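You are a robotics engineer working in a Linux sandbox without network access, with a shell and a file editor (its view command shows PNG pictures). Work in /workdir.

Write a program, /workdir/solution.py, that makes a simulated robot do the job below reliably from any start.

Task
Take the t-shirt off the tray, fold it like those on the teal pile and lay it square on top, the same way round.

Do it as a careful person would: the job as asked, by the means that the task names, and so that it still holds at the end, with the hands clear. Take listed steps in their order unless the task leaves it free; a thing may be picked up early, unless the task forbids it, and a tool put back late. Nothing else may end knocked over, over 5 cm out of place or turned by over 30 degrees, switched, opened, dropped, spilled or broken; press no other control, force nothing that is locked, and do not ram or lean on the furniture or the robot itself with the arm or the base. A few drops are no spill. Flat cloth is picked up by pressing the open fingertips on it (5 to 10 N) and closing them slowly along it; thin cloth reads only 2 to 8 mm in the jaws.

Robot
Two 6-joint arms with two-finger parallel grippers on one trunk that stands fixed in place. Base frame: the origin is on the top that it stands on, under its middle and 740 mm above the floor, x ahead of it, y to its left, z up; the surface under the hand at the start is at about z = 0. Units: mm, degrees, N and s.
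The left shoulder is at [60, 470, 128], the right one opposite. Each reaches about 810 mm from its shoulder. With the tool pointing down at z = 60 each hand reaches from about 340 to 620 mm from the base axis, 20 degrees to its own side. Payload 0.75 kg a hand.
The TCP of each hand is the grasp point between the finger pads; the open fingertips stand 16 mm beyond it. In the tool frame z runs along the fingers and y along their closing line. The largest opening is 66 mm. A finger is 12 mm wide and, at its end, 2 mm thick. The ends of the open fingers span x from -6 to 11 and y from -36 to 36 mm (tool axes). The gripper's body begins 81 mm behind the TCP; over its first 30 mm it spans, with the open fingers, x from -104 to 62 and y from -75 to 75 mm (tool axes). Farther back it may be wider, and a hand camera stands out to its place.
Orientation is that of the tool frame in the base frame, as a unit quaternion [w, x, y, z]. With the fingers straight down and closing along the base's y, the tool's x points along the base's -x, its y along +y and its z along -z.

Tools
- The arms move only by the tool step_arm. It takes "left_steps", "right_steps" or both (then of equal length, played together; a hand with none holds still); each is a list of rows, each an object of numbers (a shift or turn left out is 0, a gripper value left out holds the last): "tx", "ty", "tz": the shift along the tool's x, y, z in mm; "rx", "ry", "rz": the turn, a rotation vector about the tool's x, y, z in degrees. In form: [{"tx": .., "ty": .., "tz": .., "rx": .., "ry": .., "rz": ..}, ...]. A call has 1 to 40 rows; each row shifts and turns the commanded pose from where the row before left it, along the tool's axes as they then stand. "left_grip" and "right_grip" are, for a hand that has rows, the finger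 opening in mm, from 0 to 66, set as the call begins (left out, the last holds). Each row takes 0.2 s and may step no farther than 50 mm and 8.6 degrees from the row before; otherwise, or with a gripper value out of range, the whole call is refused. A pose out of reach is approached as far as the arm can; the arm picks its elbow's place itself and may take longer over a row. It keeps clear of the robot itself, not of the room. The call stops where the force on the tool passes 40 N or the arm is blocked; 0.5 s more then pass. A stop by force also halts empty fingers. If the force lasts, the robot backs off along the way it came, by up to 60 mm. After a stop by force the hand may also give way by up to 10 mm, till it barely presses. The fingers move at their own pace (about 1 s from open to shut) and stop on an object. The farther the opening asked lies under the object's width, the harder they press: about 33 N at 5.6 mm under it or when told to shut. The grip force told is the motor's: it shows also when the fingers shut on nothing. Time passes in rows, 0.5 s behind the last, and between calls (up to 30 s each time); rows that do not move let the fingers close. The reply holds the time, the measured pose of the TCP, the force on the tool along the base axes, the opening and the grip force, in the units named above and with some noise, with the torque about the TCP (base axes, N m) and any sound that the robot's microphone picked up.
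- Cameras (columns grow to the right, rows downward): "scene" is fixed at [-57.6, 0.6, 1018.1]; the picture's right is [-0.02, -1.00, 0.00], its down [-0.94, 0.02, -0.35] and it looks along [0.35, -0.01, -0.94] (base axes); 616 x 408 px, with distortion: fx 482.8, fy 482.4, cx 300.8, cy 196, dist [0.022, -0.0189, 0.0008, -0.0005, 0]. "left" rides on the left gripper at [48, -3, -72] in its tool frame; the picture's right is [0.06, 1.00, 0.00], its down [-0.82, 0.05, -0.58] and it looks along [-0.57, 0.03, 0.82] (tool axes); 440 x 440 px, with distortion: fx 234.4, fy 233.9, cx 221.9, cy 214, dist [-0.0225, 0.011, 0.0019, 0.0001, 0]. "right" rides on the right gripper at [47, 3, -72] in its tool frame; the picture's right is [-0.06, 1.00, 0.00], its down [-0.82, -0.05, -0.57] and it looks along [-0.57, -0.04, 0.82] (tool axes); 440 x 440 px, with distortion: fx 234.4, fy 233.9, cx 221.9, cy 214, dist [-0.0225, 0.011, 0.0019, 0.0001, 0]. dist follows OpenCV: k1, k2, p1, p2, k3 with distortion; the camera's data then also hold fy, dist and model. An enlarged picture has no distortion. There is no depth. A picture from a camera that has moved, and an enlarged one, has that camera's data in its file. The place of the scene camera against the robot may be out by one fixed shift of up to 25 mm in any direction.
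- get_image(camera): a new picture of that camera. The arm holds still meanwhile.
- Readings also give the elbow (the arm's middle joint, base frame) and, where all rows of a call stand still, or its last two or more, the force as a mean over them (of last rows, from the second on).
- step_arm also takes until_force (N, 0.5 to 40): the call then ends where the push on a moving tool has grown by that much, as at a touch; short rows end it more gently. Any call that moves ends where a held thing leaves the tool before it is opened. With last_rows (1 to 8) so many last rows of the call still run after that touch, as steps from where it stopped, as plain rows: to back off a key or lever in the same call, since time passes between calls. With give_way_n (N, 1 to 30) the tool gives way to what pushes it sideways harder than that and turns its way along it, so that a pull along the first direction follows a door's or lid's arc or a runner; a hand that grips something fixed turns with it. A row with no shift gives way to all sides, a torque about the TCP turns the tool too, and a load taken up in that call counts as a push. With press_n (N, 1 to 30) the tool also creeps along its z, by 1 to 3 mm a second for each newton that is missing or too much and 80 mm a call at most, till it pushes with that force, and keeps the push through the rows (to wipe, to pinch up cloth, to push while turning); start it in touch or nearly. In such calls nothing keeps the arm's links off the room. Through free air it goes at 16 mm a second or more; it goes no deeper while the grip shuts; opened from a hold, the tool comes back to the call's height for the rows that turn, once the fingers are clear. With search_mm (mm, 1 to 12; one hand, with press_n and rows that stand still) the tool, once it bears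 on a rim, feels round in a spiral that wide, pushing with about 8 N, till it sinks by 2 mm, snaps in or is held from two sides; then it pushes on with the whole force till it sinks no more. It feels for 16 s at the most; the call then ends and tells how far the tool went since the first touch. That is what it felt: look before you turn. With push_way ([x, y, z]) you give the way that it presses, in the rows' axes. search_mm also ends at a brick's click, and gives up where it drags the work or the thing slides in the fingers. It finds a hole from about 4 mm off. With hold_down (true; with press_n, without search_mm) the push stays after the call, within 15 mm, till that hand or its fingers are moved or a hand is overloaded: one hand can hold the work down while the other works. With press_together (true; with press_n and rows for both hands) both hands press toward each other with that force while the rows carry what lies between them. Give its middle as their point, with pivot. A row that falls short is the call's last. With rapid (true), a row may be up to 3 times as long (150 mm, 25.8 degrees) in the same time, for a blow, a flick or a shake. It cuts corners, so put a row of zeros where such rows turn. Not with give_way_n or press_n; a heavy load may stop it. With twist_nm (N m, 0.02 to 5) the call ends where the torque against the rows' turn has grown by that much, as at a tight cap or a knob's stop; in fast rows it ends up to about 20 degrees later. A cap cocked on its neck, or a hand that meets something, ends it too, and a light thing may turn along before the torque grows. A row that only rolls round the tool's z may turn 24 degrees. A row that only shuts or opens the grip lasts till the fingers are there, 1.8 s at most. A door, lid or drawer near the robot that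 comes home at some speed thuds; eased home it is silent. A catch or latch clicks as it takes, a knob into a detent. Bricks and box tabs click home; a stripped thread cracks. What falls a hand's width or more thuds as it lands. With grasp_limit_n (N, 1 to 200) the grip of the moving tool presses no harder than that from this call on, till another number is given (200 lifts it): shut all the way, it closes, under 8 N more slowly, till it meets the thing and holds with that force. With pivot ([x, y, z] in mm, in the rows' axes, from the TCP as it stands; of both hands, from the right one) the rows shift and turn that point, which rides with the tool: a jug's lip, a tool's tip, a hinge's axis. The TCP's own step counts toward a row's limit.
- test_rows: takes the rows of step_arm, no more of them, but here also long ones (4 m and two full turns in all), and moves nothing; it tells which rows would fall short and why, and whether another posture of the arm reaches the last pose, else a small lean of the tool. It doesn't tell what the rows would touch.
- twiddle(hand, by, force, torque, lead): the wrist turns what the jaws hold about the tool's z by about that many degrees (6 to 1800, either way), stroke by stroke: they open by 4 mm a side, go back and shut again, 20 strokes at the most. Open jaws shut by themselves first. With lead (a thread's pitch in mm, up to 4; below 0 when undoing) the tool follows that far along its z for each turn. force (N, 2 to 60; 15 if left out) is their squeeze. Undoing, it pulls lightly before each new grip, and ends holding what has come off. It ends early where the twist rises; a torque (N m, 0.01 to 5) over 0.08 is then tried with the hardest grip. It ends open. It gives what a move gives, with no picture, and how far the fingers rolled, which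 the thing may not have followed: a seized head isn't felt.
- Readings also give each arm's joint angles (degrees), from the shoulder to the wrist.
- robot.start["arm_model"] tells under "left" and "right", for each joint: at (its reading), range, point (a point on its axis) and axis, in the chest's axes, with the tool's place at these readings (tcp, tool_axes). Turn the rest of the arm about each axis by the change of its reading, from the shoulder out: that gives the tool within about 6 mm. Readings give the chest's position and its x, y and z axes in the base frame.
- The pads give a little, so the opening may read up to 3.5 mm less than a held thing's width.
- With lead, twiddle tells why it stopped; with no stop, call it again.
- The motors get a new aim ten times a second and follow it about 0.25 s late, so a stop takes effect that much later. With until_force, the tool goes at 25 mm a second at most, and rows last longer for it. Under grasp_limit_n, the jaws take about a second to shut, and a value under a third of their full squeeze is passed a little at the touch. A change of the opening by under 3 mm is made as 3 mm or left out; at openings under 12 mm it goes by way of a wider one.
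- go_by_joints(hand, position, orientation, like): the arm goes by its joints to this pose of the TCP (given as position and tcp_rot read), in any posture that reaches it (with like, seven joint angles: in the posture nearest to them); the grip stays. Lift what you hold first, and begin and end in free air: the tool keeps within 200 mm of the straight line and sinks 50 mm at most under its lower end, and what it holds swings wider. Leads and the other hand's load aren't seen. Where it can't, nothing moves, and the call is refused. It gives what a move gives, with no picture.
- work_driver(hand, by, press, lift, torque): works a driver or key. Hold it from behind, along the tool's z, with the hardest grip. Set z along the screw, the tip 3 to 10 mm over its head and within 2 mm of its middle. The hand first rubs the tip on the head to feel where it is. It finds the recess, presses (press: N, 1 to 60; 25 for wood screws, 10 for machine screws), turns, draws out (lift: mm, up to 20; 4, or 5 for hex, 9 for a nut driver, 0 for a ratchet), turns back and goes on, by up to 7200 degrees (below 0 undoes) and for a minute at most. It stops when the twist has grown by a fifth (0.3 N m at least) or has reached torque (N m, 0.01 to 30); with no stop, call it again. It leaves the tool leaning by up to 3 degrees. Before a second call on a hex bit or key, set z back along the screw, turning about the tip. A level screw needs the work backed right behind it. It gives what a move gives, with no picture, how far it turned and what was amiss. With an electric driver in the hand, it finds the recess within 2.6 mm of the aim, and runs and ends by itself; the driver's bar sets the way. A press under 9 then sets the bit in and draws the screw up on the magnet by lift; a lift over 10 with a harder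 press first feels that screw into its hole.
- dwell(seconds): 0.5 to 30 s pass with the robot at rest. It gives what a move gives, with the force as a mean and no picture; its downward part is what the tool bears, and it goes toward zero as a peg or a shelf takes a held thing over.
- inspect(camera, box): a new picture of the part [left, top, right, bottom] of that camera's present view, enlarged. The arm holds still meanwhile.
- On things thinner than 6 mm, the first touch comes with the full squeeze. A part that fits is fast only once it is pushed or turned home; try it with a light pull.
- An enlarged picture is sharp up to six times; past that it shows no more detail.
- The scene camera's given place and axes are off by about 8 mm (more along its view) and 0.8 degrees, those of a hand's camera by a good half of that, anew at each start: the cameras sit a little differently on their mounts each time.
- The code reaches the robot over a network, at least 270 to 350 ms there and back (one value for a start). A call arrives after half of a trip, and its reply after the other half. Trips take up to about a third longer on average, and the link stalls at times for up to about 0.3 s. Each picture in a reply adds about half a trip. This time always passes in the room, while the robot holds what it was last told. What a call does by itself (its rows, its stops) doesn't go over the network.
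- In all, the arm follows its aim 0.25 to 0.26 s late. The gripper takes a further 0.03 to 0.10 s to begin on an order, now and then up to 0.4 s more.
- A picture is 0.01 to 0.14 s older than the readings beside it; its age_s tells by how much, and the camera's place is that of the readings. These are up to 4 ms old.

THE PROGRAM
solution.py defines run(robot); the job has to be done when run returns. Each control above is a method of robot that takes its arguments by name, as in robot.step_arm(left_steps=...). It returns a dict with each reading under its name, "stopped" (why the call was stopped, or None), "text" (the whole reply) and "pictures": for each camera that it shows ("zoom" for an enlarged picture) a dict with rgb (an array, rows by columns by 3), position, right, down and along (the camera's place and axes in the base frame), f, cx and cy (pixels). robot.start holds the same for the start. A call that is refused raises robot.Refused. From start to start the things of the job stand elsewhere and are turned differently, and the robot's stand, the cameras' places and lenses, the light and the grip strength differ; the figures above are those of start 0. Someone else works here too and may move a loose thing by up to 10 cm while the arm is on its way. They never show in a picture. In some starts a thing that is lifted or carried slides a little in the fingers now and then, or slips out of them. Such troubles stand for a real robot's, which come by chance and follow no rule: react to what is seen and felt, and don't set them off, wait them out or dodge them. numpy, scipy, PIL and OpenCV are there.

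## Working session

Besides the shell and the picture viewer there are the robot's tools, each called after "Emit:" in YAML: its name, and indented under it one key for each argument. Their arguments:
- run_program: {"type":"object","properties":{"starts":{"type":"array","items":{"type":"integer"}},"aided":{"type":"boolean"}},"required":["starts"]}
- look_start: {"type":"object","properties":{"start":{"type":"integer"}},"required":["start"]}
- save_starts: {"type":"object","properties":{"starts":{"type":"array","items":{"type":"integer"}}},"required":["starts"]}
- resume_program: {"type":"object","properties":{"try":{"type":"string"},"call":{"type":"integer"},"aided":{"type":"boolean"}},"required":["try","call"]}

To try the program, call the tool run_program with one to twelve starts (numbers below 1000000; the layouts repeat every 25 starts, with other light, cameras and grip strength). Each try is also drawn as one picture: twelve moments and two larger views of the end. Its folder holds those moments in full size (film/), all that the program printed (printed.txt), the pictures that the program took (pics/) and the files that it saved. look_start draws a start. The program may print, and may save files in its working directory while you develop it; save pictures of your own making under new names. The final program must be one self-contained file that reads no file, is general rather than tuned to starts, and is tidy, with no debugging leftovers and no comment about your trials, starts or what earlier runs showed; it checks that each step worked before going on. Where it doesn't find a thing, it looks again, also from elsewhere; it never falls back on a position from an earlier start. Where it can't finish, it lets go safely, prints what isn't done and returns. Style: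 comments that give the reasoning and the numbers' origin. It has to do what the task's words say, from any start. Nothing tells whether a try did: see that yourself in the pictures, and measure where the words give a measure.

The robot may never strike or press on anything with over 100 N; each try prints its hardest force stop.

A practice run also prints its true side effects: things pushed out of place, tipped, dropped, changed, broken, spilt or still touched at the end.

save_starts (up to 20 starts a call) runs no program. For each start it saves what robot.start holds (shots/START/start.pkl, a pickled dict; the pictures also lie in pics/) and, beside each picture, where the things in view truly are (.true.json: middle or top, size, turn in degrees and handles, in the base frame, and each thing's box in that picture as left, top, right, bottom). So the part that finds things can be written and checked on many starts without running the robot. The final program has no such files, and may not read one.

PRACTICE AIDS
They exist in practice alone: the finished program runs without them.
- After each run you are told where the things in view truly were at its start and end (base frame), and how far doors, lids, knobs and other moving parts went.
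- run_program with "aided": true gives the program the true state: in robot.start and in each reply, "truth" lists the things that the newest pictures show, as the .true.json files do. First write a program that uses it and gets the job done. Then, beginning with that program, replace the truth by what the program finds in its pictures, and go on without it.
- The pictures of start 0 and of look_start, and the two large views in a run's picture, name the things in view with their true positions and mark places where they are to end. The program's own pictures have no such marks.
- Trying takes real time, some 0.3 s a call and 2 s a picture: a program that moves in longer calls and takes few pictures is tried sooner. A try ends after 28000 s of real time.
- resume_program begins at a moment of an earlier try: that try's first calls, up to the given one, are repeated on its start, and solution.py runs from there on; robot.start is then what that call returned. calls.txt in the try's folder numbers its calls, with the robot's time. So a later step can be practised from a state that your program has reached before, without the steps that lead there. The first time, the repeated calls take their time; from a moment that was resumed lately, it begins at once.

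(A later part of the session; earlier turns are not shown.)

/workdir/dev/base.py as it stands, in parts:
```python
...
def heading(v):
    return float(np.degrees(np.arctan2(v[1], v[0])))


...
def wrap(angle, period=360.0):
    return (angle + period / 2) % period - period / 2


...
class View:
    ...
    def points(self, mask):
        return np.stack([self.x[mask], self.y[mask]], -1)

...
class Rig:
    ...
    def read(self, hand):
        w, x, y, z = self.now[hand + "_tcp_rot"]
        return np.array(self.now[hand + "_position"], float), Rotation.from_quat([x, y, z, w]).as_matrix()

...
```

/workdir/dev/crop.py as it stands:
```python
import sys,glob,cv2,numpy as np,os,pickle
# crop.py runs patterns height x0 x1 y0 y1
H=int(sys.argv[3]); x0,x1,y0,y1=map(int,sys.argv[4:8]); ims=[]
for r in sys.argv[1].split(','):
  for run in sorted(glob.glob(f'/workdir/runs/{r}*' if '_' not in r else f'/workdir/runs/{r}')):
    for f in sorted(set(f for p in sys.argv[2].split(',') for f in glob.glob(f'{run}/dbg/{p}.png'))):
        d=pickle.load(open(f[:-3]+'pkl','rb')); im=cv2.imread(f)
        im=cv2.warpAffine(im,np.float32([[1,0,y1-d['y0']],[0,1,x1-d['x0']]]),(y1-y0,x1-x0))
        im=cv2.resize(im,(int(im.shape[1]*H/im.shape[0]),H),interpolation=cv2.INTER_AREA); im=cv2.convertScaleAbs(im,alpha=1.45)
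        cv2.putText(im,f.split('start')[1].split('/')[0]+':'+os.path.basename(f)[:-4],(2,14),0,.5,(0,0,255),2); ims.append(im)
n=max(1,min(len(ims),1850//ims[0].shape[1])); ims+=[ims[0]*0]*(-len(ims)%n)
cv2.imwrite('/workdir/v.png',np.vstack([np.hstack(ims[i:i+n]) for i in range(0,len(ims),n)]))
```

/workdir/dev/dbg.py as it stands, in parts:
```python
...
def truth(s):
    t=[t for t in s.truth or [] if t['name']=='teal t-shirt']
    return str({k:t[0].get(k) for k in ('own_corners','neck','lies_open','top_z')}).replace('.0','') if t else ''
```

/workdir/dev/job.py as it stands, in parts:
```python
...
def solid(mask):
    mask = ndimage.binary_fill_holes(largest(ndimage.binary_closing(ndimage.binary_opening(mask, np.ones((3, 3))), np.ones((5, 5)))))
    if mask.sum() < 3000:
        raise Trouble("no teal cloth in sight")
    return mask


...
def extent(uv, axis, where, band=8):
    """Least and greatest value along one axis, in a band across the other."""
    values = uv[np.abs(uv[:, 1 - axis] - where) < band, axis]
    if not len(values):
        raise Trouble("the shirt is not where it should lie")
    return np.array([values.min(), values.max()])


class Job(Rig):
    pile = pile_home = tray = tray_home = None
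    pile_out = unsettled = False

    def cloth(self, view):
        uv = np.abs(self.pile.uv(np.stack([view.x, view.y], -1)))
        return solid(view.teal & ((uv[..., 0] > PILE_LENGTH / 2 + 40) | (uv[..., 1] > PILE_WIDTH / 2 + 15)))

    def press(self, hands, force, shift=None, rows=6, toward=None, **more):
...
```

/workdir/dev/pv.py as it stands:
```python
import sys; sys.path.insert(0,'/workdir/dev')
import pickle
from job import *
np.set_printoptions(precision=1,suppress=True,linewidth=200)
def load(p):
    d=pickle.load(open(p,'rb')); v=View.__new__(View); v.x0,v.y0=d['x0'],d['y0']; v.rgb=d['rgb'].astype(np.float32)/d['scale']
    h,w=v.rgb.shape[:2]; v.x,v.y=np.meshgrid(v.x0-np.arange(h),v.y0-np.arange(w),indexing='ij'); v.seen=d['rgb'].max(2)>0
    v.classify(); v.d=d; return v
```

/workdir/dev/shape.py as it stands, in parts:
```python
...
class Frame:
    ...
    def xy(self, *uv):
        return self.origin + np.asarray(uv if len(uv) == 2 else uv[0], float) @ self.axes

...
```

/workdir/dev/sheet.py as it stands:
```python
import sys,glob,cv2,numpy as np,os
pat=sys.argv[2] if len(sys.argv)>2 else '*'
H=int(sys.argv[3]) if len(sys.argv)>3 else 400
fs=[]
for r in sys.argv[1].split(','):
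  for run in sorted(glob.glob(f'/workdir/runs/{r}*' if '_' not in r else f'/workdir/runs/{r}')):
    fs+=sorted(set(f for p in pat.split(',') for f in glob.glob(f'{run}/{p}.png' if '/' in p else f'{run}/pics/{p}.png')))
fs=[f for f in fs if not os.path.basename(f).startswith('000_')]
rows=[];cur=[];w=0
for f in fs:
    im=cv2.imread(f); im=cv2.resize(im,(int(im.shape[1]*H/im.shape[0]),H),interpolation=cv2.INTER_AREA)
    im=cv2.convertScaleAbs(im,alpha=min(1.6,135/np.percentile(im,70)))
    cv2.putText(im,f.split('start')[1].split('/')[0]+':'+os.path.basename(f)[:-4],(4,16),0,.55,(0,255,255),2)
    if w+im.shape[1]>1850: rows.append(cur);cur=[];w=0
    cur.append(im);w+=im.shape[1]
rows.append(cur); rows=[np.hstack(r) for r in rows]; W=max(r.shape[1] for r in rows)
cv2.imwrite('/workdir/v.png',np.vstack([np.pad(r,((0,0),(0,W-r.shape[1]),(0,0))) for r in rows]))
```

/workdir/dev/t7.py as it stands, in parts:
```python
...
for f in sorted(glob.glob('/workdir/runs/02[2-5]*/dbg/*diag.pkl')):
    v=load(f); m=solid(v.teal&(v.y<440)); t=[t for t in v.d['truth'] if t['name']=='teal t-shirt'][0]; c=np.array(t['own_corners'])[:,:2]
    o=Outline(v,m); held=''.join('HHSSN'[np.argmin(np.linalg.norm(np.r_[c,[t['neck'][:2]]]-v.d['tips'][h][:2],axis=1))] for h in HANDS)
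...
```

Emit:
run_program:
  starts: [2,4,5,6,8,9,10,11,15,21,25,82]
  aided: true

```text
start 2: the program ran to its end; ended at 481 s after 171 calls; force stops 0; side effects: none; picture: runs/030_start2/film.png
truly, at the start (base frame, mm): teal t-shirt middle [306.0, -200.0, 32.0], its own corners (two of the hem, then the upper outer ends) [[391.0, -275.0, 6.0], [323.0, -142.0, 5.0], [319.0, -161.0, 24.0], [319.0, -288.0, 5.0]], the middle of its top edge [246.0, -163.0, 9.0], 21% lying open; folded teal t-shirt middle [321.0, 583.0, 31.0], turned 91.0 degrees; folded teal t-shirt middle [313.0, 578.0, 10.0], turned 89.0 degrees; laundry tray middle [304.0, -200.0, 11.0], turned 75.0 degrees
truly, at the end (base frame, mm): teal t-shirt middle [324.0, 571.0, 57.0], its own corners (two of the hem, then the upper outer ends) [[197.0, 501.0, 54.0], [221.0, 642.0, 51.0], [300.0, 588.0, 70.0], [258.0, 542.0, 56.0]], the middle of its top edge [218.0, 591.0, 43.0], 26% lying open; folded teal t-shirt middle [309.0, 574.0, 31.0], turned 87.0 degrees; folded teal t-shirt middle [301.0, 580.0, 10.0], turned 87.0 degrees; laundry tray middle [295.0, -207.0, 11.0], turned 78.0 degrees

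start 4: the program ran to its end; ended at 382 s after 134 calls; force stops 0; side effects: none; picture: runs/030_start4/film.png
truly, at the start (base frame, mm): teal t-shirt middle [286.0, -138.0, 32.0], its own corners (two of the hem, then the upper outer ends) [[371.0, -212.0, 6.0], [303.0, -80.0, 5.0], [299.0, -99.0, 24.0], [300.0, -226.0, 5.0]], the middle of its top edge [225.0, -101.0, 9.0], 21% lying open; folded teal t-shirt middle [321.0, 583.0, 31.0], turned 91.0 degrees; folded teal t-shirt middle [313.0, 578.0, 10.0], turned 89.0 degrees; laundry tray middle [284.0, -138.0, 11.0], turned 76.0 degrees
truly, at the end (base frame, mm): teal t-shirt middle [323.0, -49.0, 4.0], its own corners (two of the hem, then the upper outer ends) [[89.0, -216.0, 5.0], [66.0, 123.0, 3.0], [453.0, 166.0, 3.0], [478.0, -255.0, 4.0]], the middle of its top edge [531.0, -47.0, -9.0], 92% lying open; folded teal t-shirt middle [321.0, 583.0, 31.0], turned 91.0 degrees; folded teal t-shirt middle [313.0, 578.0, 10.0], turned 89.0 degrees; laundry tray middle [343.0, -485.0, 11.0], turned 95.0 degrees

start 5: the program ran to its end; ended at 436 s after 162 calls; force stops 0; side effects: none; picture: runs/030_start5/film.png
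truly, at the start (base frame, mm): teal t-shirt middle [287.0, -216.0, 32.0], its own corners (two of the hem, then the upper outer ends) [[386.0, -269.0, 6.0], [290.0, -155.0, 5.0], [291.0, -175.0, 24.0], [319.0, -299.0, 5.0]], the middle of its top edge [219.0, -193.0, 9.0], 21% lying open; folded teal t-shirt middle [321.0, 583.0, 31.0], turned 91.0 degrees; folded teal t-shirt middle [313.0, 578.0, 10.0], turned 89.0 degrees; laundry tray middle [284.0, -216.0, 11.0], turned 88.0 degrees
truly, at the end (base frame, mm): teal t-shirt middle [351.0, 575.0, 56.0], its own corners (two of the hem, then the upper outer ends) [[199.0, 506.0, 33.0], [268.0, 655.0, 53.0], [311.0, 592.0, 69.0], [304.0, 537.0, 59.0]], the middle of its top edge [237.0, 580.0, 49.0], 27% lying open; folded teal t-shirt middle [328.0, 582.0, 31.0], turned 83.0 degrees; folded teal t-shirt middle [322.0, 589.0, 10.0], turned 82.0 degrees; laundry tray middle [289.0, -221.0, 11.0], turned 85.0 degrees

start 6: the program ran to its end; ended at 263 s after 104 calls; force stops 0; side effects: none; picture: runs/030_start6/film.png
truly, at the start (base frame, mm): teal t-shirt middle [291.0, -135.0, 32.0], its own corners (two of the hem, then the upper outer ends) [[375.0, -210.0, 6.0], [308.0, -77.0, 5.0], [304.0, -96.0, 24.0], [303.0, -223.0, 5.0]], the middle of its top edge [231.0, -97.0, 9.0], 21% lying open; folded teal t-shirt middle [321.0, 583.0, 31.0], turned 91.0 degrees; folded teal t-shirt middle [313.0, 578.0, 10.0], turned 89.0 degrees; laundry tray middle [288.0, -135.0, 11.0], turned 75.0 degrees
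truly, at the end (base frame, mm): teal t-shirt middle [308.0, -50.0, 8.0], its own corners (two of the hem, then the upper outer ends) [[66.0, -106.0, 18.0], [59.0, -17.0, 25.0], [458.0, -11.0, 20.0], [429.0, -97.0, 12.0]], the middle of its top edge [521.0, -33.0, 2.0], 49% lying open; folded teal t-shirt middle [321.0, 583.0, 31.0], turned 91.0 degrees; folded teal t-shirt middle [313.0, 578.0, 10.0], turned 89.0 degrees; laundry tray middle [342.0, -488.0, 11.0], turned 93.0 degrees

start 8: the program ran to its end; ended at 494 s after 167 calls; force stops 0; side effects: none; picture: runs/030_start8/film.png
truly, at the start (base frame, mm): teal t-shirt middle [284.0, -136.0, 32.0], its own corners (two of the hem, then the upper outer ends) [[394.0, -162.0, 6.0], [272.0, -76.0, 5.0], [277.0, -95.0, 24.0], [337.0, -207.0, 5.0]], the middle of its top edge [213.0, -131.0, 9.0], 21% lying open; folded teal t-shirt middle [321.0, 583.0, 31.0], turned 91.0 degrees; folded teal t-shirt middle [313.0, 578.0, 10.0], turned 89.0 degrees; laundry tray middle [282.0, -136.0, 11.0], turned 103.0 degrees
truly, at the end (base frame, mm): teal t-shirt middle [315.0, -43.0, 4.0], its own corners (two of the hem, then the upper outer ends) [[53.0, 101.0, 2.0], [88.0, -184.0, 20.0], [470.0, -221.0, 9.0], [430.0, 192.0, 13.0]], the middle of its top edge [536.0, -56.0, -7.0], 90% lying open; folded teal t-shirt middle [321.0, 583.0, 31.0], turned 91.0 degrees; folded teal t-shirt middle [313.0, 578.0, 10.0], turned 89.0 degrees; laundry tray middle [357.0, -488.0, 11.0], turned 91.0 degrees

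start 9: the program ran to its end; ended at 515 s after 184 calls; force stops 0; side effects: none; picture: runs/030_start9/film.png
truly, at the start (base frame, mm): teal t-shirt middle [264.0, -205.0, 32.0], its own corners (two of the hem, then the upper outer ends) [[371.0, -240.0, 6.0], [257.0, -145.0, 5.0], [261.0, -164.0, 24.0], [310.0, -281.0, 5.0]], the middle of its top edge [194.0, -194.0, 9.0], 21% lying open; folded teal t-shirt middle [321.0, 583.0, 31.0], turned 91.0 degrees; folded teal t-shirt middle [313.0, 578.0, 10.0], turned 89.0 degrees; laundry tray middle [262.0, -206.0, 11.0], turned 98.0 degrees
truly, at the end (base frame, mm): teal t-shirt middle [323.0, 602.0, 57.0], its own corners (two of the hem, then the upper outer ends) [[239.0, 567.0, 51.0], [263.0, 671.0, 57.0], [306.0, 641.0, 60.0], [256.0, 563.0, 69.0]], the middle of its top edge [220.0, 645.0, 44.0], 29% lying open; folded teal t-shirt middle [314.0, 584.0, 31.0], turned 87.0 degrees; folded teal t-shirt middle [307.0, 591.0, 10.0], turned 85.0 degrees; laundry tray middle [274.0, -207.0, 11.0], turned 95.0 degrees

start 10: the program ran to its end; ended at 440 s after 158 calls; force stops 0; side effects: none; picture: runs/030_start10/film.png
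truly, at the start (base frame, mm): teal t-shirt middle [298.0, -133.0, 32.0], its own corners (two of the hem, then the upper outer ends) [[408.0, -153.0, 6.0], [282.0, -74.0, 5.0], [289.0, -92.0, 24.0], [354.0, -201.0, 5.0]], the middle of its top edge [226.0, -131.0, 9.0], 21% lying open; folded teal t-shirt middle [321.0, 583.0, 31.0], turned 91.0 degrees; folded teal t-shirt middle [313.0, 578.0, 10.0], turned 89.0 degrees; laundry tray middle [295.0, -134.0, 11.0], turned 106.0 degrees
truly, at the end (base frame, mm): teal t-shirt middle [330.0, 576.0, 56.0], its own corners (two of the hem, then the upper outer ends) [[245.0, 558.0, 62.0], [266.0, 684.0, 31.0], [298.0, 597.0, 50.0], [251.0, 545.0, 56.0]], the middle of its top edge [211.0, 599.0, 43.0], 29% lying open; folded teal t-shirt middle [318.0, 573.0, 31.0], turned 86.0 degrees; folded teal t-shirt middle [311.0, 579.0, 10.0], turned 85.0 degrees

start 11: the program ran to its end; ended at 423 s after 156 calls; force stops 0; side effects: none; picture: runs/030_start11/film.png
truly, at the start (base frame, mm): teal t-shirt middle [315.0, -205.0, 32.0], its own corners (two of the hem, then the upper outer ends) [[423.0, -237.0, 6.0], [306.0, -145.0, 5.0], [311.0, -164.0, 24.0], [364.0, -279.0, 5.0]], the middle of its top edge [245.0, -196.0, 9.0], 21% lying open; folded teal t-shirt middle [321.0, 583.0, 31.0], turned 91.0 degrees; folded teal t-shirt middle [313.0, 578.0, 10.0], turned 89.0 degrees; laundry tray middle [313.0, -206.0, 11.0], turned 100.0 degrees
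truly, at the end (base frame, mm): teal t-shirt middle [331.0, 584.0, 57.0], its own corners (two of the hem, then the upper outer ends) [[281.0, 492.0, 51.0], [240.0, 691.0, 35.0], [280.0, 629.0, 60.0], [271.0, 545.0, 68.0]], the middle of its top edge [208.0, 607.0, 43.0], 30% lying open; folded teal t-shirt middle [326.0, 579.0, 31.0], turned 84.0 degrees; folded teal t-shirt middle [320.0, 587.0, 10.0], turned 82.0 degrees; laundry tray middle [308.0, -209.0, 11.0], turned 100.0 degrees

start 15: the program ran to its end; ended at 408 s after 144 calls; force stops 0; side effects: none; picture: runs/030_start15/film.png
truly, at the start (base frame, mm): teal t-shirt middle [272.0, -146.0, 32.0], its own corners (two of the hem, then the upper outer ends) [[367.0, -206.0, 6.0], [280.0, -86.0, 5.0], [279.0, -105.0, 24.0], [298.0, -231.0, 5.0]], the middle of its top edge [207.0, -118.0, 9.0], 21% lying open; folded teal t-shirt middle [321.0, 583.0, 31.0], turned 91.0 degrees; folded teal t-shirt middle [313.0, 578.0, 10.0], turned 89.0 degrees; laundry tray middle [270.0, -146.0, 11.0], turned 84.0 degrees
truly, at the end (base frame, mm): teal t-shirt middle [387.0, 18.0, 8.0], its own corners (two of the hem, then the upper outer ends) [[158.0, -131.0, 7.0], [167.0, 185.0, 4.0], [519.0, 249.0, 8.0], [503.0, -246.0, 1.0]], the middle of its top edge [428.0, 11.0, 6.0], 74% lying open; folded teal t-shirt middle [321.0, 583.0, 31.0], turned 91.0 degrees; folded teal t-shirt middle [313.0, 578.0, 10.0], turned 89.0 degrees; laundry tray middle [349.0, -491.0, 11.0], turned 91.0 degrees

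start 21: the program ran to its end; ended at 410 s after 142 calls; force stops 0; side effects: none; picture: runs/030_start21/film.png
truly, at the start (base frame, mm): teal t-shirt middle [262.0, -160.0, 32.0], its own corners (two of the hem, then the upper outer ends) [[372.0, -182.0, 6.0], [247.0, -101.0, 5.0], [253.0, -119.0, 24.0], [316.0, -230.0, 5.0]], the middle of its top edge [190.0, -157.0, 9.0], 21% lying open; folded teal t-shirt middle [321.0, 583.0, 31.0], turned 91.0 degrees; folded teal t-shirt middle [313.0, 578.0, 10.0], turned 89.0 degrees; laundry tray middle [259.0, -161.0, 11.0], turned 105.0 degrees
truly, at the end (base frame, mm): teal t-shirt middle [331.0, -56.0, 4.0], its own corners (two of the hem, then the upper outer ends) [[84.0, -227.0, 7.0], [85.0, 116.0, 8.0], [484.0, 141.0, 4.0], [485.0, -241.0, 3.0]], the middle of its top edge [534.0, -58.0, -18.0], 89% lying open; folded teal t-shirt middle [321.0, 583.0, 31.0], turned 91.0 degrees; folded teal t-shirt middle [313.0, 578.0, 10.0], turned 89.0 degrees; laundry tray middle [365.0, -490.0, 11.0], turned 88.0 degrees

start 25: the program ran to its end; ended at 581 s after 223 calls; force stops 0; side effects: none; picture: runs/030_start25/film.png
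truly, at the start (base frame, mm): teal t-shirt middle [270.0, -184.0, 32.0], its own corners (two of the hem, then the upper outer ends) [[349.0, -265.0, 6.0], [291.0, -127.0, 5.0], [286.0, -146.0, 24.0], [277.0, -273.0, 5.0]], the middle of its top edge [213.0, -143.0, 9.0], 21% lying open; folded teal t-shirt middle [321.0, 583.0, 31.0], turned 91.0 degrees; folded teal t-shirt middle [313.0, 578.0, 10.0], turned 89.0 degrees; laundry tray middle [268.0, -184.0, 11.0], turned 71.0 degrees
truly, at the end (base frame, mm): teal t-shirt middle [440.0, 76.0, 13.0], its own corners (two of the hem, then the upper outer ends) [[493.0, 297.0, 3.0], [205.0, 195.0, 2.0], [409.0, 149.0, 1.0], [399.0, -59.0, 9.0]], the middle of its top edge [501.0, -98.0, 2.0], 40% lying open; folded teal t-shirt middle [321.0, 583.0, 31.0], turned 91.0 degrees; folded teal t-shirt middle [313.0, 578.0, 10.0], turned 89.0 degrees; laundry tray middle [348.0, -486.0, 11.0], turned 89.0 degrees

start 82: the program ran to its end; ended at 542 s after 213 calls; force stops 0; side effects: none; picture: runs/030_start82/film.png
truly, at the start (base frame, mm): teal t-shirt middle [265.0, -204.0, 32.0], its own corners (two of the hem, then the upper outer ends) [[339.0, -289.0, 6.0], [290.0, -148.0, 5.0], [284.0, -167.0, 24.0], [266.0, -293.0, 5.0]], the middle of its top edge [211.0, -158.0, 9.0], 21% lying open; folded teal t-shirt middle [321.0, 583.0, 31.0], turned 91.0 degrees; folded teal t-shirt middle [313.0, 578.0, 10.0], turned 89.0 degrees; laundry tray middle [263.0, -203.0, 11.0], turned 67.0 degrees
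truly, at the end (base frame, mm): teal t-shirt middle [343.0, 572.0, 56.0], its own corners (two of the hem, then the upper outer ends) [[246.0, 502.0, 43.0], [270.0, 637.0, 46.0], [314.0, 645.0, 66.0], [296.0, 583.0, 58.0]], the middle of its top edge [227.0, 597.0, 43.0], 29% lying open; laundry tray middle [252.0, -208.0, 11.0], turned 68.0 degrees
```

```bash
cd /workdir; for d in $(ls -d runs/030_start* | sort -V); do echo "== ${d##*start}"; grep -E "flatten" $d/log.txt | grep -v 'File\|self\.' | tail -1 | cut -c1-110;  grep -E "TROUBLE|base.Trouble|strip|packet |judge|Error" $d/log.txt | sed 's/ [0-9]*s [0-9]*r\]/]/; s/\.0\b//g; s/edges.*//' | cut -c1-150; done; python3 dev/crop.py 030_start2,030_start5,030_start9,030_start10,030_start11,030_start82 '*packet,*placed' 330 170 590 -210 370
```

```text
== 2
[101 275s 1438r] flatten ['sleeves', 'hem', 'sleeves', 'hem'] 165501 shirt [0.56, 554.69, -27.09, -176.85] hem
[118] strip [[-91, 111], [-96, 102], [-101, 100], [-101, 91], [-96, 72]] [202.1 198.1 201.  192.8 167.6]
[126] packet [430.5 -38.9] 1.8 [242.4 206.6] fill 0.91 fold [241. 245. 243.] 
[152] judge [56.8  7.9] 2920 [97.1  1.9] 906 [-119.5 -110. ] [131.9 103.2]
== 4
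[124 344s 1824r] flatten ['sleeves', 'hem', 'sleeves', 'hem', 'sleeves'] 140465 shirt [0.42, 655.71, 52.76, -1
base.Trouble: the shirt would not lie flat
== 5
[91 230s 1303r] flatten ['sleeves', 'hem'] 164999 shirt [0.55, 555.89, -56.13, 179.85] hem [0.93, -180.02] pri
[108] strip [[-95, 97], [-98, 94], [-103, 94], [-102, 81], [-99, 75]] [192. 192. 197. 183. 174.]
[116] packet [431.5 -50.5] 0 [243. 209.] fill 0.84 fold [246. 244. 232.] 
[143] judge [64.3 -2.8] 2602 [99.7 -1.7] 715 [-117.4 -114.5] [132.7 106.7]
== 6
[84 212s 1166r] flatten ['sleeves', 'hem'] 172317 shirt [0.61, 557.18, -37.38, 181.45] hem [0.94, -178.35] pri
[101] strip [[-99, 127], [-98, 114], [-97, 105], [-90, 94], [-75, 79]] [226.2 212.4 202.3 184.1 153.9]
[101] TROUBLE halve the sides are not folded straight
[104] strip [[-99, 127], [-98, 114], [-97, 105], [-90, 94], [-75, 78]] [226.2 212.5 202.3 184.1 153.9]
[104] TROUBLE halve the sides are not folded straight
base.Trouble: the sides are not folded straight
== 8
[145 414s 2409r] flatten ['sleeves', 'sleeves', 'missed', 'missed', 'moved'] 36640 shirt [0.21, 338.11, -37.9,
[107] TROUBLE spread_out stopped in row 16 (right hand): the held thing left the tool; the commanded pose is now the measured one
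[130] TROUBLE spread_out nothing in the fingers
base.Trouble: the shirt would not lie flat
== 9
[103 278s 1489r] flatten ['sleeves', 'hem', 'sleeves', 'hem'] 166895 shirt [0.58, 554.58, -44.95, -178.21] hem
[121] strip [[-93, 121], [-102, 132], [-109, 113], [-108, 81], [-104, 69]] [214.1 233.6 221.6 189.4 172.3]
[130] packet [433.5 -73.2] -5 [252.3 250.8] fill 0.78 fold [238. 246. 243.] 
[149] TROUBLE lift_packet nothing in the fingers
[164] judge [52.2 26.4] 3255 [85.9  9.8] 645 [-121.2 -118. ] [132.  131.3]
== 10
[86 218s 1082r] flatten ['sleeves', 'hem'] 169255 shirt [0.54, 563.22, -43.71, -178.69] hem [0.95, -178.73] pr
[104] strip [[-105, 103], [-103, 97], [-101, 96], [-100, 91], [-95, 81]] [208.2 200.2 196.4 191.4 176.1]
[113] packet [431.2 -44. ] 2 [237.3 207.7] fill 0.9 fold [248. 250. 246.] 
[139] judge [41.2  3.9] 3345 [81.2 -5.8] 873 [-118.  -104.4] [127.7 124.9]
== 11
[84 214s 1197r] flatten ['sleeves', 'hem'] 164795 shirt [0.57, 552.49, -64.58, 178.7] hem [0.93, 179.47] print
[101] strip [[-106, 113], [-109, 116], [-111, 118], [-109, 119], [-104, 119]] [219.1 224.8 229.4 227.4 222.4]
[110] packet [416.3 -65.1] -3.3 [242.8 229.3] fill 0.9 fold [252. 258. 253.] 
[137] judge [24.1 16.8] 3085 [64.5 11.6] 797 [-121.5 -113.5] [128.5 120.5]
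== 15
[125 334s 1699r] flatten ['hem', 'sleeves', 'hem', 'sleeves', 'hem'] 159423 shirt [0.48, 550.69, -110.83, 171.
base.Trouble: the shirt would not lie flat
== 21
[132 377s 2175r] flatten ['sleeves', 'hem', 'sleeves', 'hem', 'sleeves'] 144854 shirt [0.41, 642.77, -22.62, 1
base.Trouble: the shirt would not lie flat
== 25
[194 492s 2347r] flatten ['sleeves', 'hem', 'sleeves', 'hem', 'sleeves'] 98553 shirt [0.41, 342.63, -182.36, 4
base.Trouble: the shirt would not lie flat
== 82
[108 257s 1260r] flatten ['sleeves', 'hem'] 168316 shirt [0.62, 554.43, -29.93, 182.66] hem [0.94, -176.23] pr
[142] strip [[-98, 122], [-100, 117], [-101, 108], [-99, 94], [-100, 84]] [220.3 216.5 208.6 193.3 183.9]
[151] packet [431.  -42.6] -7.6 [258.  222.6] fill 0.83 fold [236. 250. 242.] 
[194] judge [45.7  8.4] 2730 [79.1 -5. ] 545 [-117.2 -131.2] [133. 117.]
```

View /workdir/v.png

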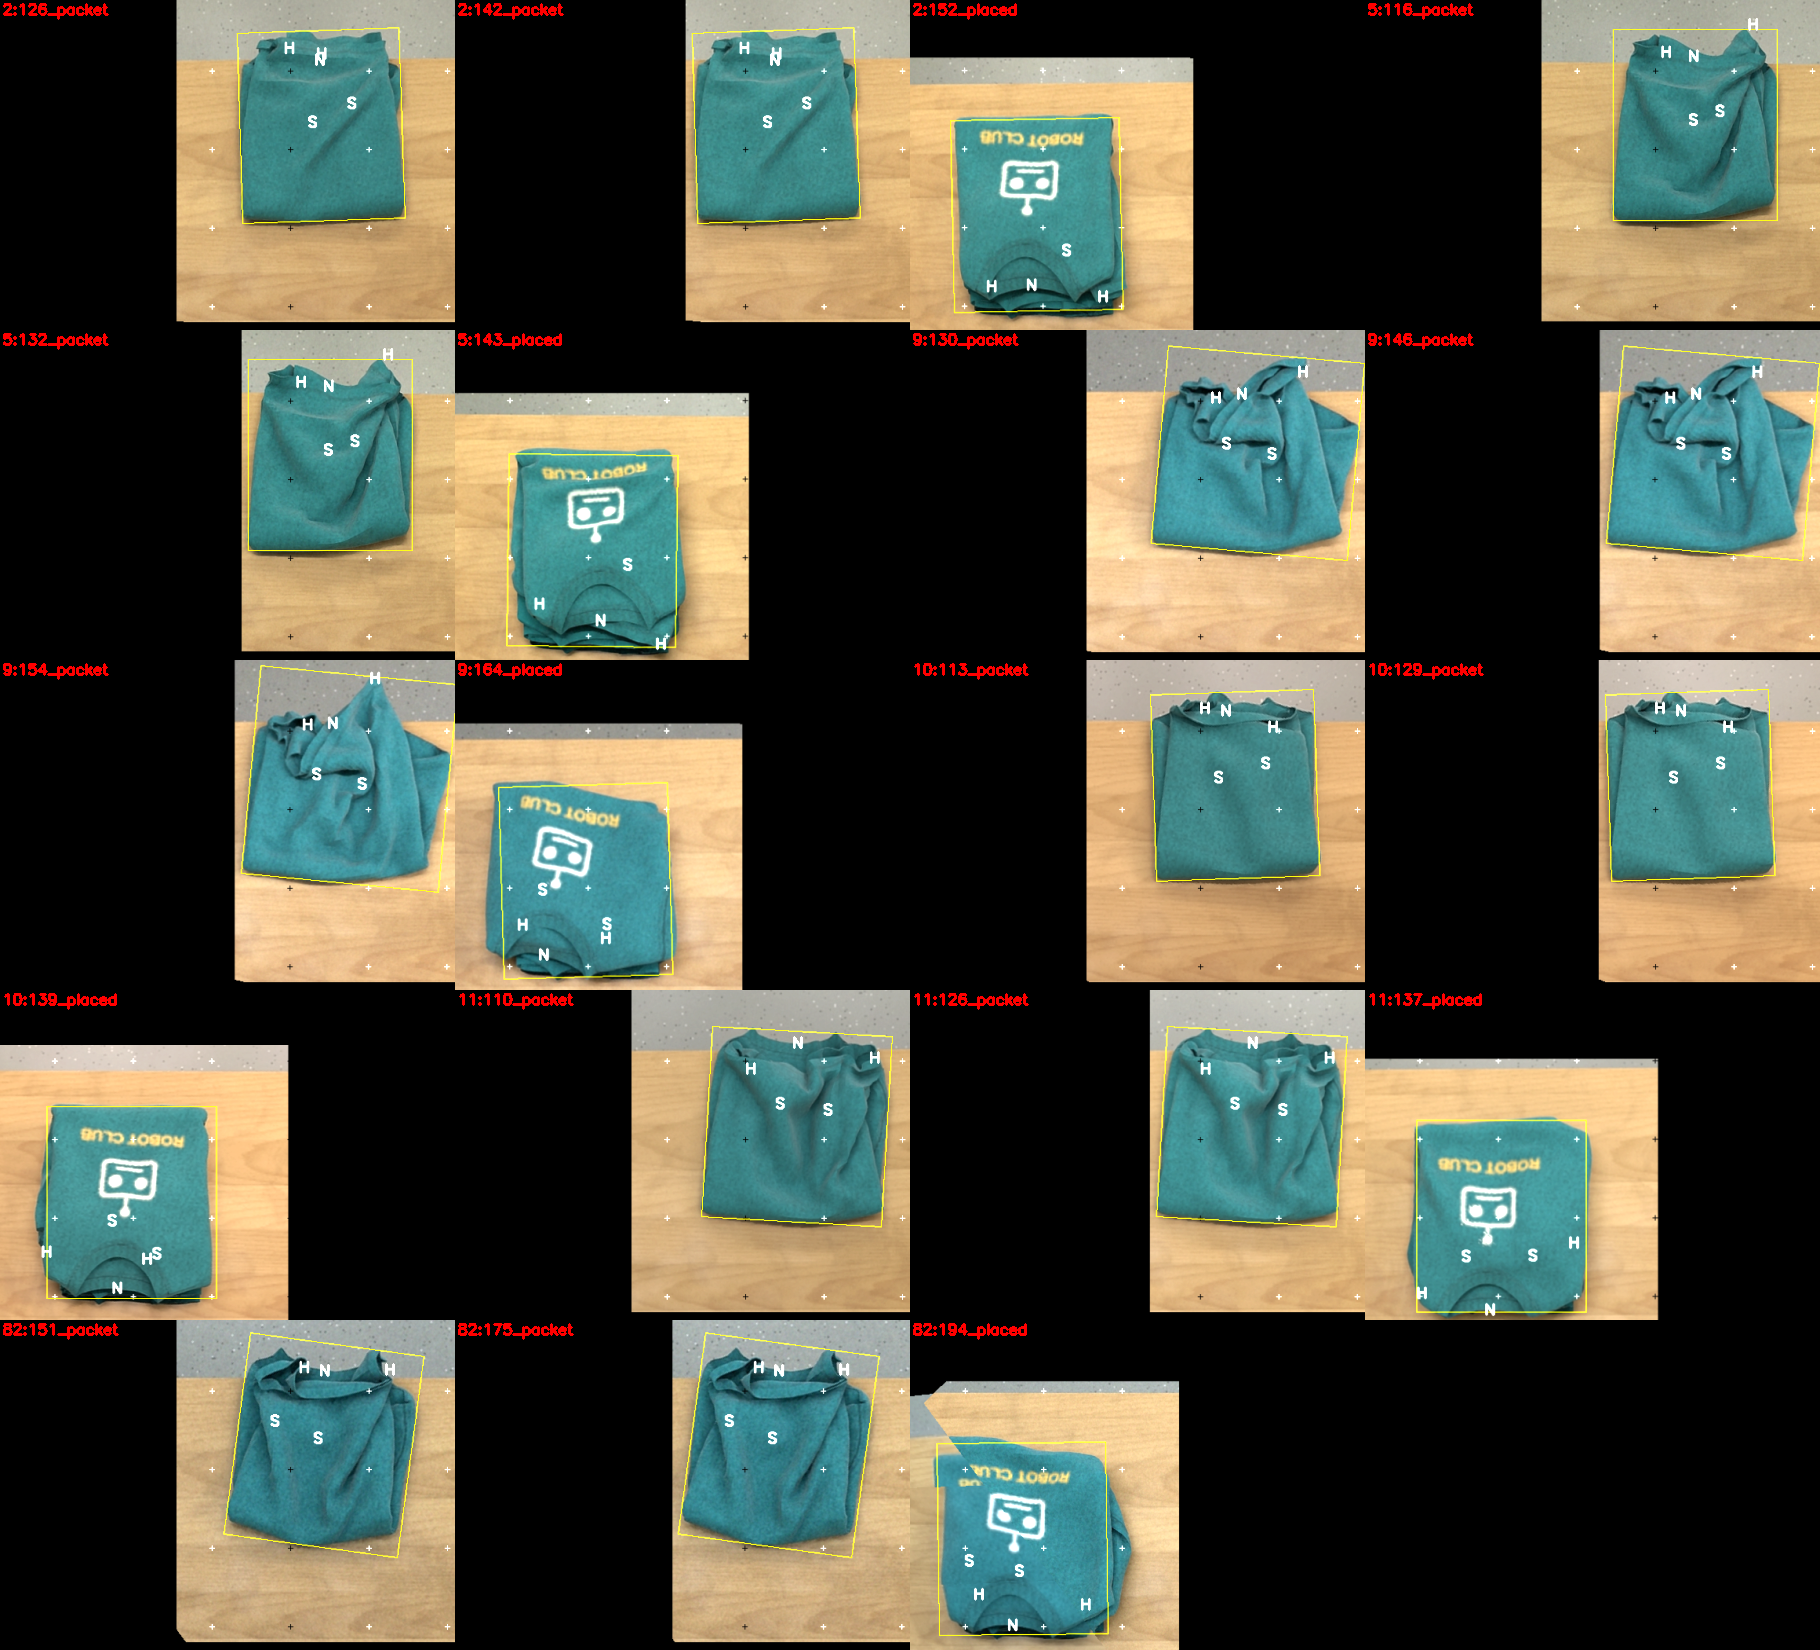

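```bash
cd /workdir; python3 dev/sheet.py 030_start4,030_start21,030_start15,030_start8,030_start2,030_start9 'dbg/*state,dbg/*diag' 200; for s in 4 21 15 2 9; do echo == $s; grep -E "ready\?" runs/030_start$s/log.txt | sed 's/ [0-9]*s [0-9]*r\]/]/; s/\.0\b//g' | cut -c1-150; done
```

```text
== 4
[103] ready? [[38, 491], [22, 477], [33, 465]] [351.1 350.1 353.2] [264.4 196.7]
== 21
[91] ready? [[37, 491], [11, 468], [30, 452]] [348.6 347.7 347.8] [265.1 172.8]
[111] ready? [[40, 497], [14, 483], [30, 466]] [348.4 348.4 350.4] [267.4 187.4]
== 15
[82] ready? [[34, 470], [16, 460], [38, 459]] [333.5 340.9 349.2] [210.3 155.5]
[104] ready? [[35, 474], [20, 477], [34, 469]] [343.4 344.4 346.2] [219.8 187.2]
== 2
[82] ready? [[35, 474], [23, 482], [33, 486]] [350.5 348.5 349.4] [198.2 261.1]
[101] ready? [[35, 467], [22, 473], [33, 478]] [349.  348.5 350.2] [222.2 231.3]
== 9
[82] ready? [[35, 488], [17, 474], [32, 460]] [351.  348.9 350.9] [260.4 181.3]
[103] ready? [[32, 476], [23, 477], [33, 478]] [348.6 346.6 349.5] [230.9 221.6]
```

View /workdir/v.png

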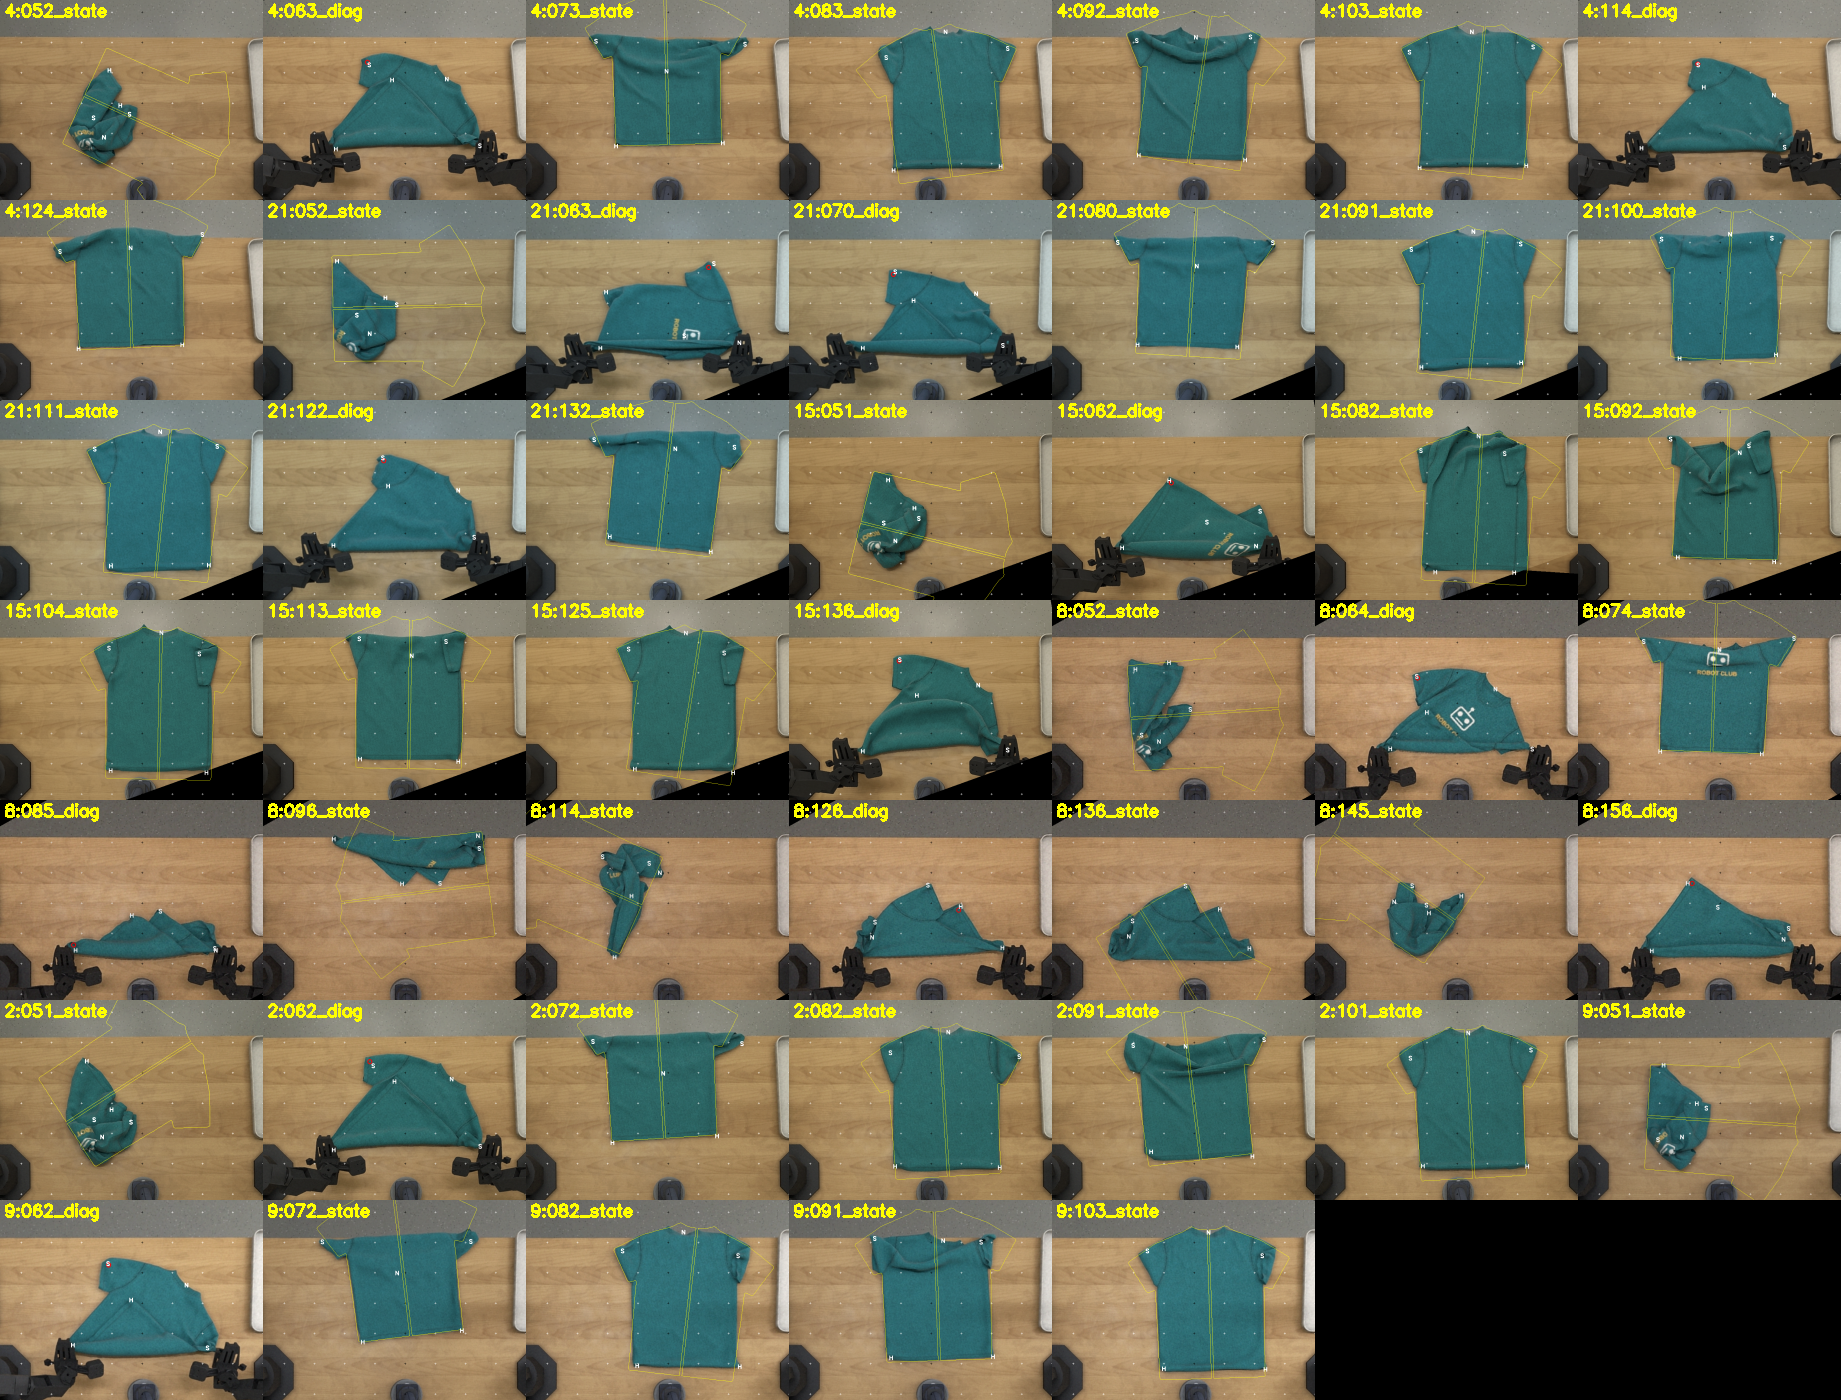

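```bash
cd /workdir; python3 - <<'E'
s=open('dev/job.py').read()
def cut(s,a,b,new):
    i=s.index(a); j=s.index(b) if b else len(s); return s[:i]+new+s[j:]
s=s.replace('class Job(Rig):','''def measure_laid(points):
    """Frame of a shirt that lies with its collar away from the robot, and what is wrong with it."""
    xs = np.arange(140, 331, 10)
    slope, y = np.polyfit(xs, [extent(points, 1, x, 2).mean() for x in xs], 1)
    shirt = Frame([560, y + slope * 560], heading([-1, -slope]))
    uv = shirt.uv(points)
    shoulders = [np.mean([extent(uv, 0, s * v, 2)[0] - np.interp(v, [77, 175], [14, 53]) for v in (100, 120, 140)]) for s in (1, -1)]
    shirt = Frame(shirt.xy(np.mean(shoulders), 0), shirt.angle)
    uv = shirt.uv(points)
    shirt.hem = np.array([extent(uv, 0, v)[1] for v in (-140, 0, 140)])
    shirt.width = min(np.ptp(extent(uv, 1, u)) for u in (250, 300, 350, 400, 440))
    shirt.sleeves = extent(uv, 1, 115, 55) * [-1, 1]
    shirt.skew = shoulders[0] - shoulders[1]
    return shirt


class Job(Rig):''')
open('dev/job.py','w').write(s)
E
cat > dev/t8.py <<'E'
from pv import *
import glob,job
for f in sorted(glob.glob('/workdir/runs/030*/dbg/*state.pkl')+glob.glob('/workdir/runs/025*/dbg/*state.pkl')):
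    v=load(f); m=solid(v.teal&(v.y<440)); t=[t for t in v.d['truth'] if t['name']=='teal t-shirt'][0]
    if t['lies_open']<.82: continue
    s=job.measure_laid(v.points(m)); c=np.array(t['own_corners'])[:,:2]
    print(f[15:-10].replace('_start',' ').replace('dbg/','').ljust(10),m.sum()//1000,s.origin.round(),round(wrap(s.angle-180),1),'hem',s.hem.round(),'w',round(s.width),'sl',s.sleeves.round(),'sk',round(s.skew),'N',s.uv(t['neck'][:2]).round(),t['neck'][2],t['lies_open'])
E
cd dev; python3 t8.py | sed 's/\. / /g; s/\.\]/]/g'
```

```text
25 0/083   170 [558 -38] 1.6 hem [492 490 485] w 347 sl [228 228] sk -2 N [25  6] -5.0 0.92
25 1/083   164 [549 -46] 0.9 hem [475 473 475] w 343 sl [213 242] sk -2 N [19  6] -6.0 0.91
25 13/082  167 [555 -54] 0.3 hem [482 485 480] w 341 sl [227 229] sk 3 N [23 -1] -5.0 0.91
25 15/105  167 [547 -36] 3.2 hem [486 490 484] w 341 sl [202 219] sk 3 N [19  7] -4.0 0.92
25 15/137  153 [517 -63] 5.2 hem [453 447 448] w 297 sl [223 257] sk 1 N [20  1] 2.0 0.85
25 15/150  153 [517 -63] 5.3 hem [453 447 448] w 298 sl [223 257] sk 2 N [20  1] 2.0 0.85
25 18/082  166 [556 -56] -0.1 hem [476 486 484] w 342 sl [227 231] sk -1 N [23  1] -7.0 0.91
25 21/103  160 [526 -39] -2.2 hem [467 454 465] w 323 sl [248 244] sk 3 N [11  3] 2.0 0.87
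25 21/114  151 [ 541 -101] -5.6 hem [473 457 455] w 318 sl [217 212] sk -3 N [13 26] 0.0 0.82
25 28/082  168 [558 -51] -0.4 hem [473 479 472] w 348 sl [235 247] sk -1 N [22 -4] -7.0 0.92
25 3/083   167 [558 -53] -0.4 hem [477 485 480] w 346 sl [222 212] sk -2 N [23  2] -8.0 0.9
25 7/082   168 [549 -42] 0.9 hem [485 485 475] w 349 sl [230 221] sk -3 N [15 -0] -7.0 0.93
25 74/187  167 [553 -52] 0.7 hem [476 482 483] w 347 sl [222 217] sk -6 N [19 -6] -10.0 0.92
25 9/094   159 [ 534 -101] -4.4 hem [467 458 445] w 327 sl [243 237] sk -7 N [ 6 -9] 0.0 0.87
25 9/106   161 [ 523 -104] -5.2 hem [471 472 471] w 334 sl [234 204] sk -2 N [8 4] 5.0 0.88
30 10/086  169 [564 -43] 1.3 hem [484 486 487] w 349 sl [229 239] sk 5 N [29 -4] -17.0 0.93
30 11/084  164 [554 -60] -0.7 hem [478 478 476] w 344 sl [223 216] sk -5 N [17  4] -4.0 0.9
30 15/104  160 [554 -59] -0.3 hem [475 479 475] w 343 sl [217 190] sk -1 N [22  4] -6.0 0.87
30 15/125  159 [557 -49] 0.7 hem [471 477 481] w 339 sl [220 199] sk 0 N [26  9] -8.0 0.88
30 2/082   168 [563 -52] -0.4 hem [483 485 478] w 347 sl [218 244] sk -3 N [29  4] -12.0 0.91
30 2/101   165 [557 -31] 2.5 hem [471 475 480] w 348 sl [225 228] sk -1 N [26  4] -6.0 0.9
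30 21/091  159 [554 -46] 0.6 hem [477 466 470] w 343 sl [230 214] sk -3 N [18  7] -17.0 0.87
30 21/100  150 [562 -10] 1.0 hem [448 447 445] w 339 sl [218 196] sk -8 N [35 21] -9.0 0.82
30 21/111  164 [556 -51] 0.5 hem [482 480 479] w 345 sl [233 224] sk -2 N [21  8] -18.0 0.91
30 25/117  163 [567 -41] 1.7 hem [482 482 476] w 342 sl [216 228] sk 8 N [32  3] -24.0 0.9
30 25/134  150 [557  -1] -0.9 hem [447 445 441] w 345 sl [216 213] sk 0 N [105 -11] 2.0 0.82
30 25/154  162 [562 -29] 2.8 hem [474 472 469] w 343 sl [218 236] sk 7 N [29  3] -14.0 0.89
30 4/083   164 [558 -48] 0.4 hem [475 472 472] w 349 sl [223 229] sk -2 N [23 -1] -11.0 0.9
30 4/103   164 [564 -49] 0.7 hem [472 473 477] w 346 sl [232 231] sk 5 N [29 -1] -18.0 0.9
30 5/091   164 [558 -55] 0.1 hem [477 473 481] w 348 sl [228 219] sk -2 N [24 -5] -13.0 0.91
30 6/084   172 [562 -46] 0.1 hem [492 492 487] w 349 sl [237 225] sk 0 N [27 -1] -10.0 0.94
30 82/108  168 [558 -39] 1.5 hem [483 476 472] w 349 sl [218 257] sk 6 N [26 -7] -10.0 0.92
30 9/082   162 [562 -52] 0.2 hem [466 473 475] w 342 sl [227 217] sk 2 N [28 -2] -19.0 0.89
30 9/103   166 [557 -45] 1.8 hem [478 479 481] w 346 sl [231 222] sk 2 N [24  2] -12.0 0.91
```

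```bash
cd /workdir; python3 dev/crop.py 030_start2,030_start5,030_start6,030_start9,030_start10,030_start11 '*side' 330 40 590 -310 200
```

```text
(no output)
```

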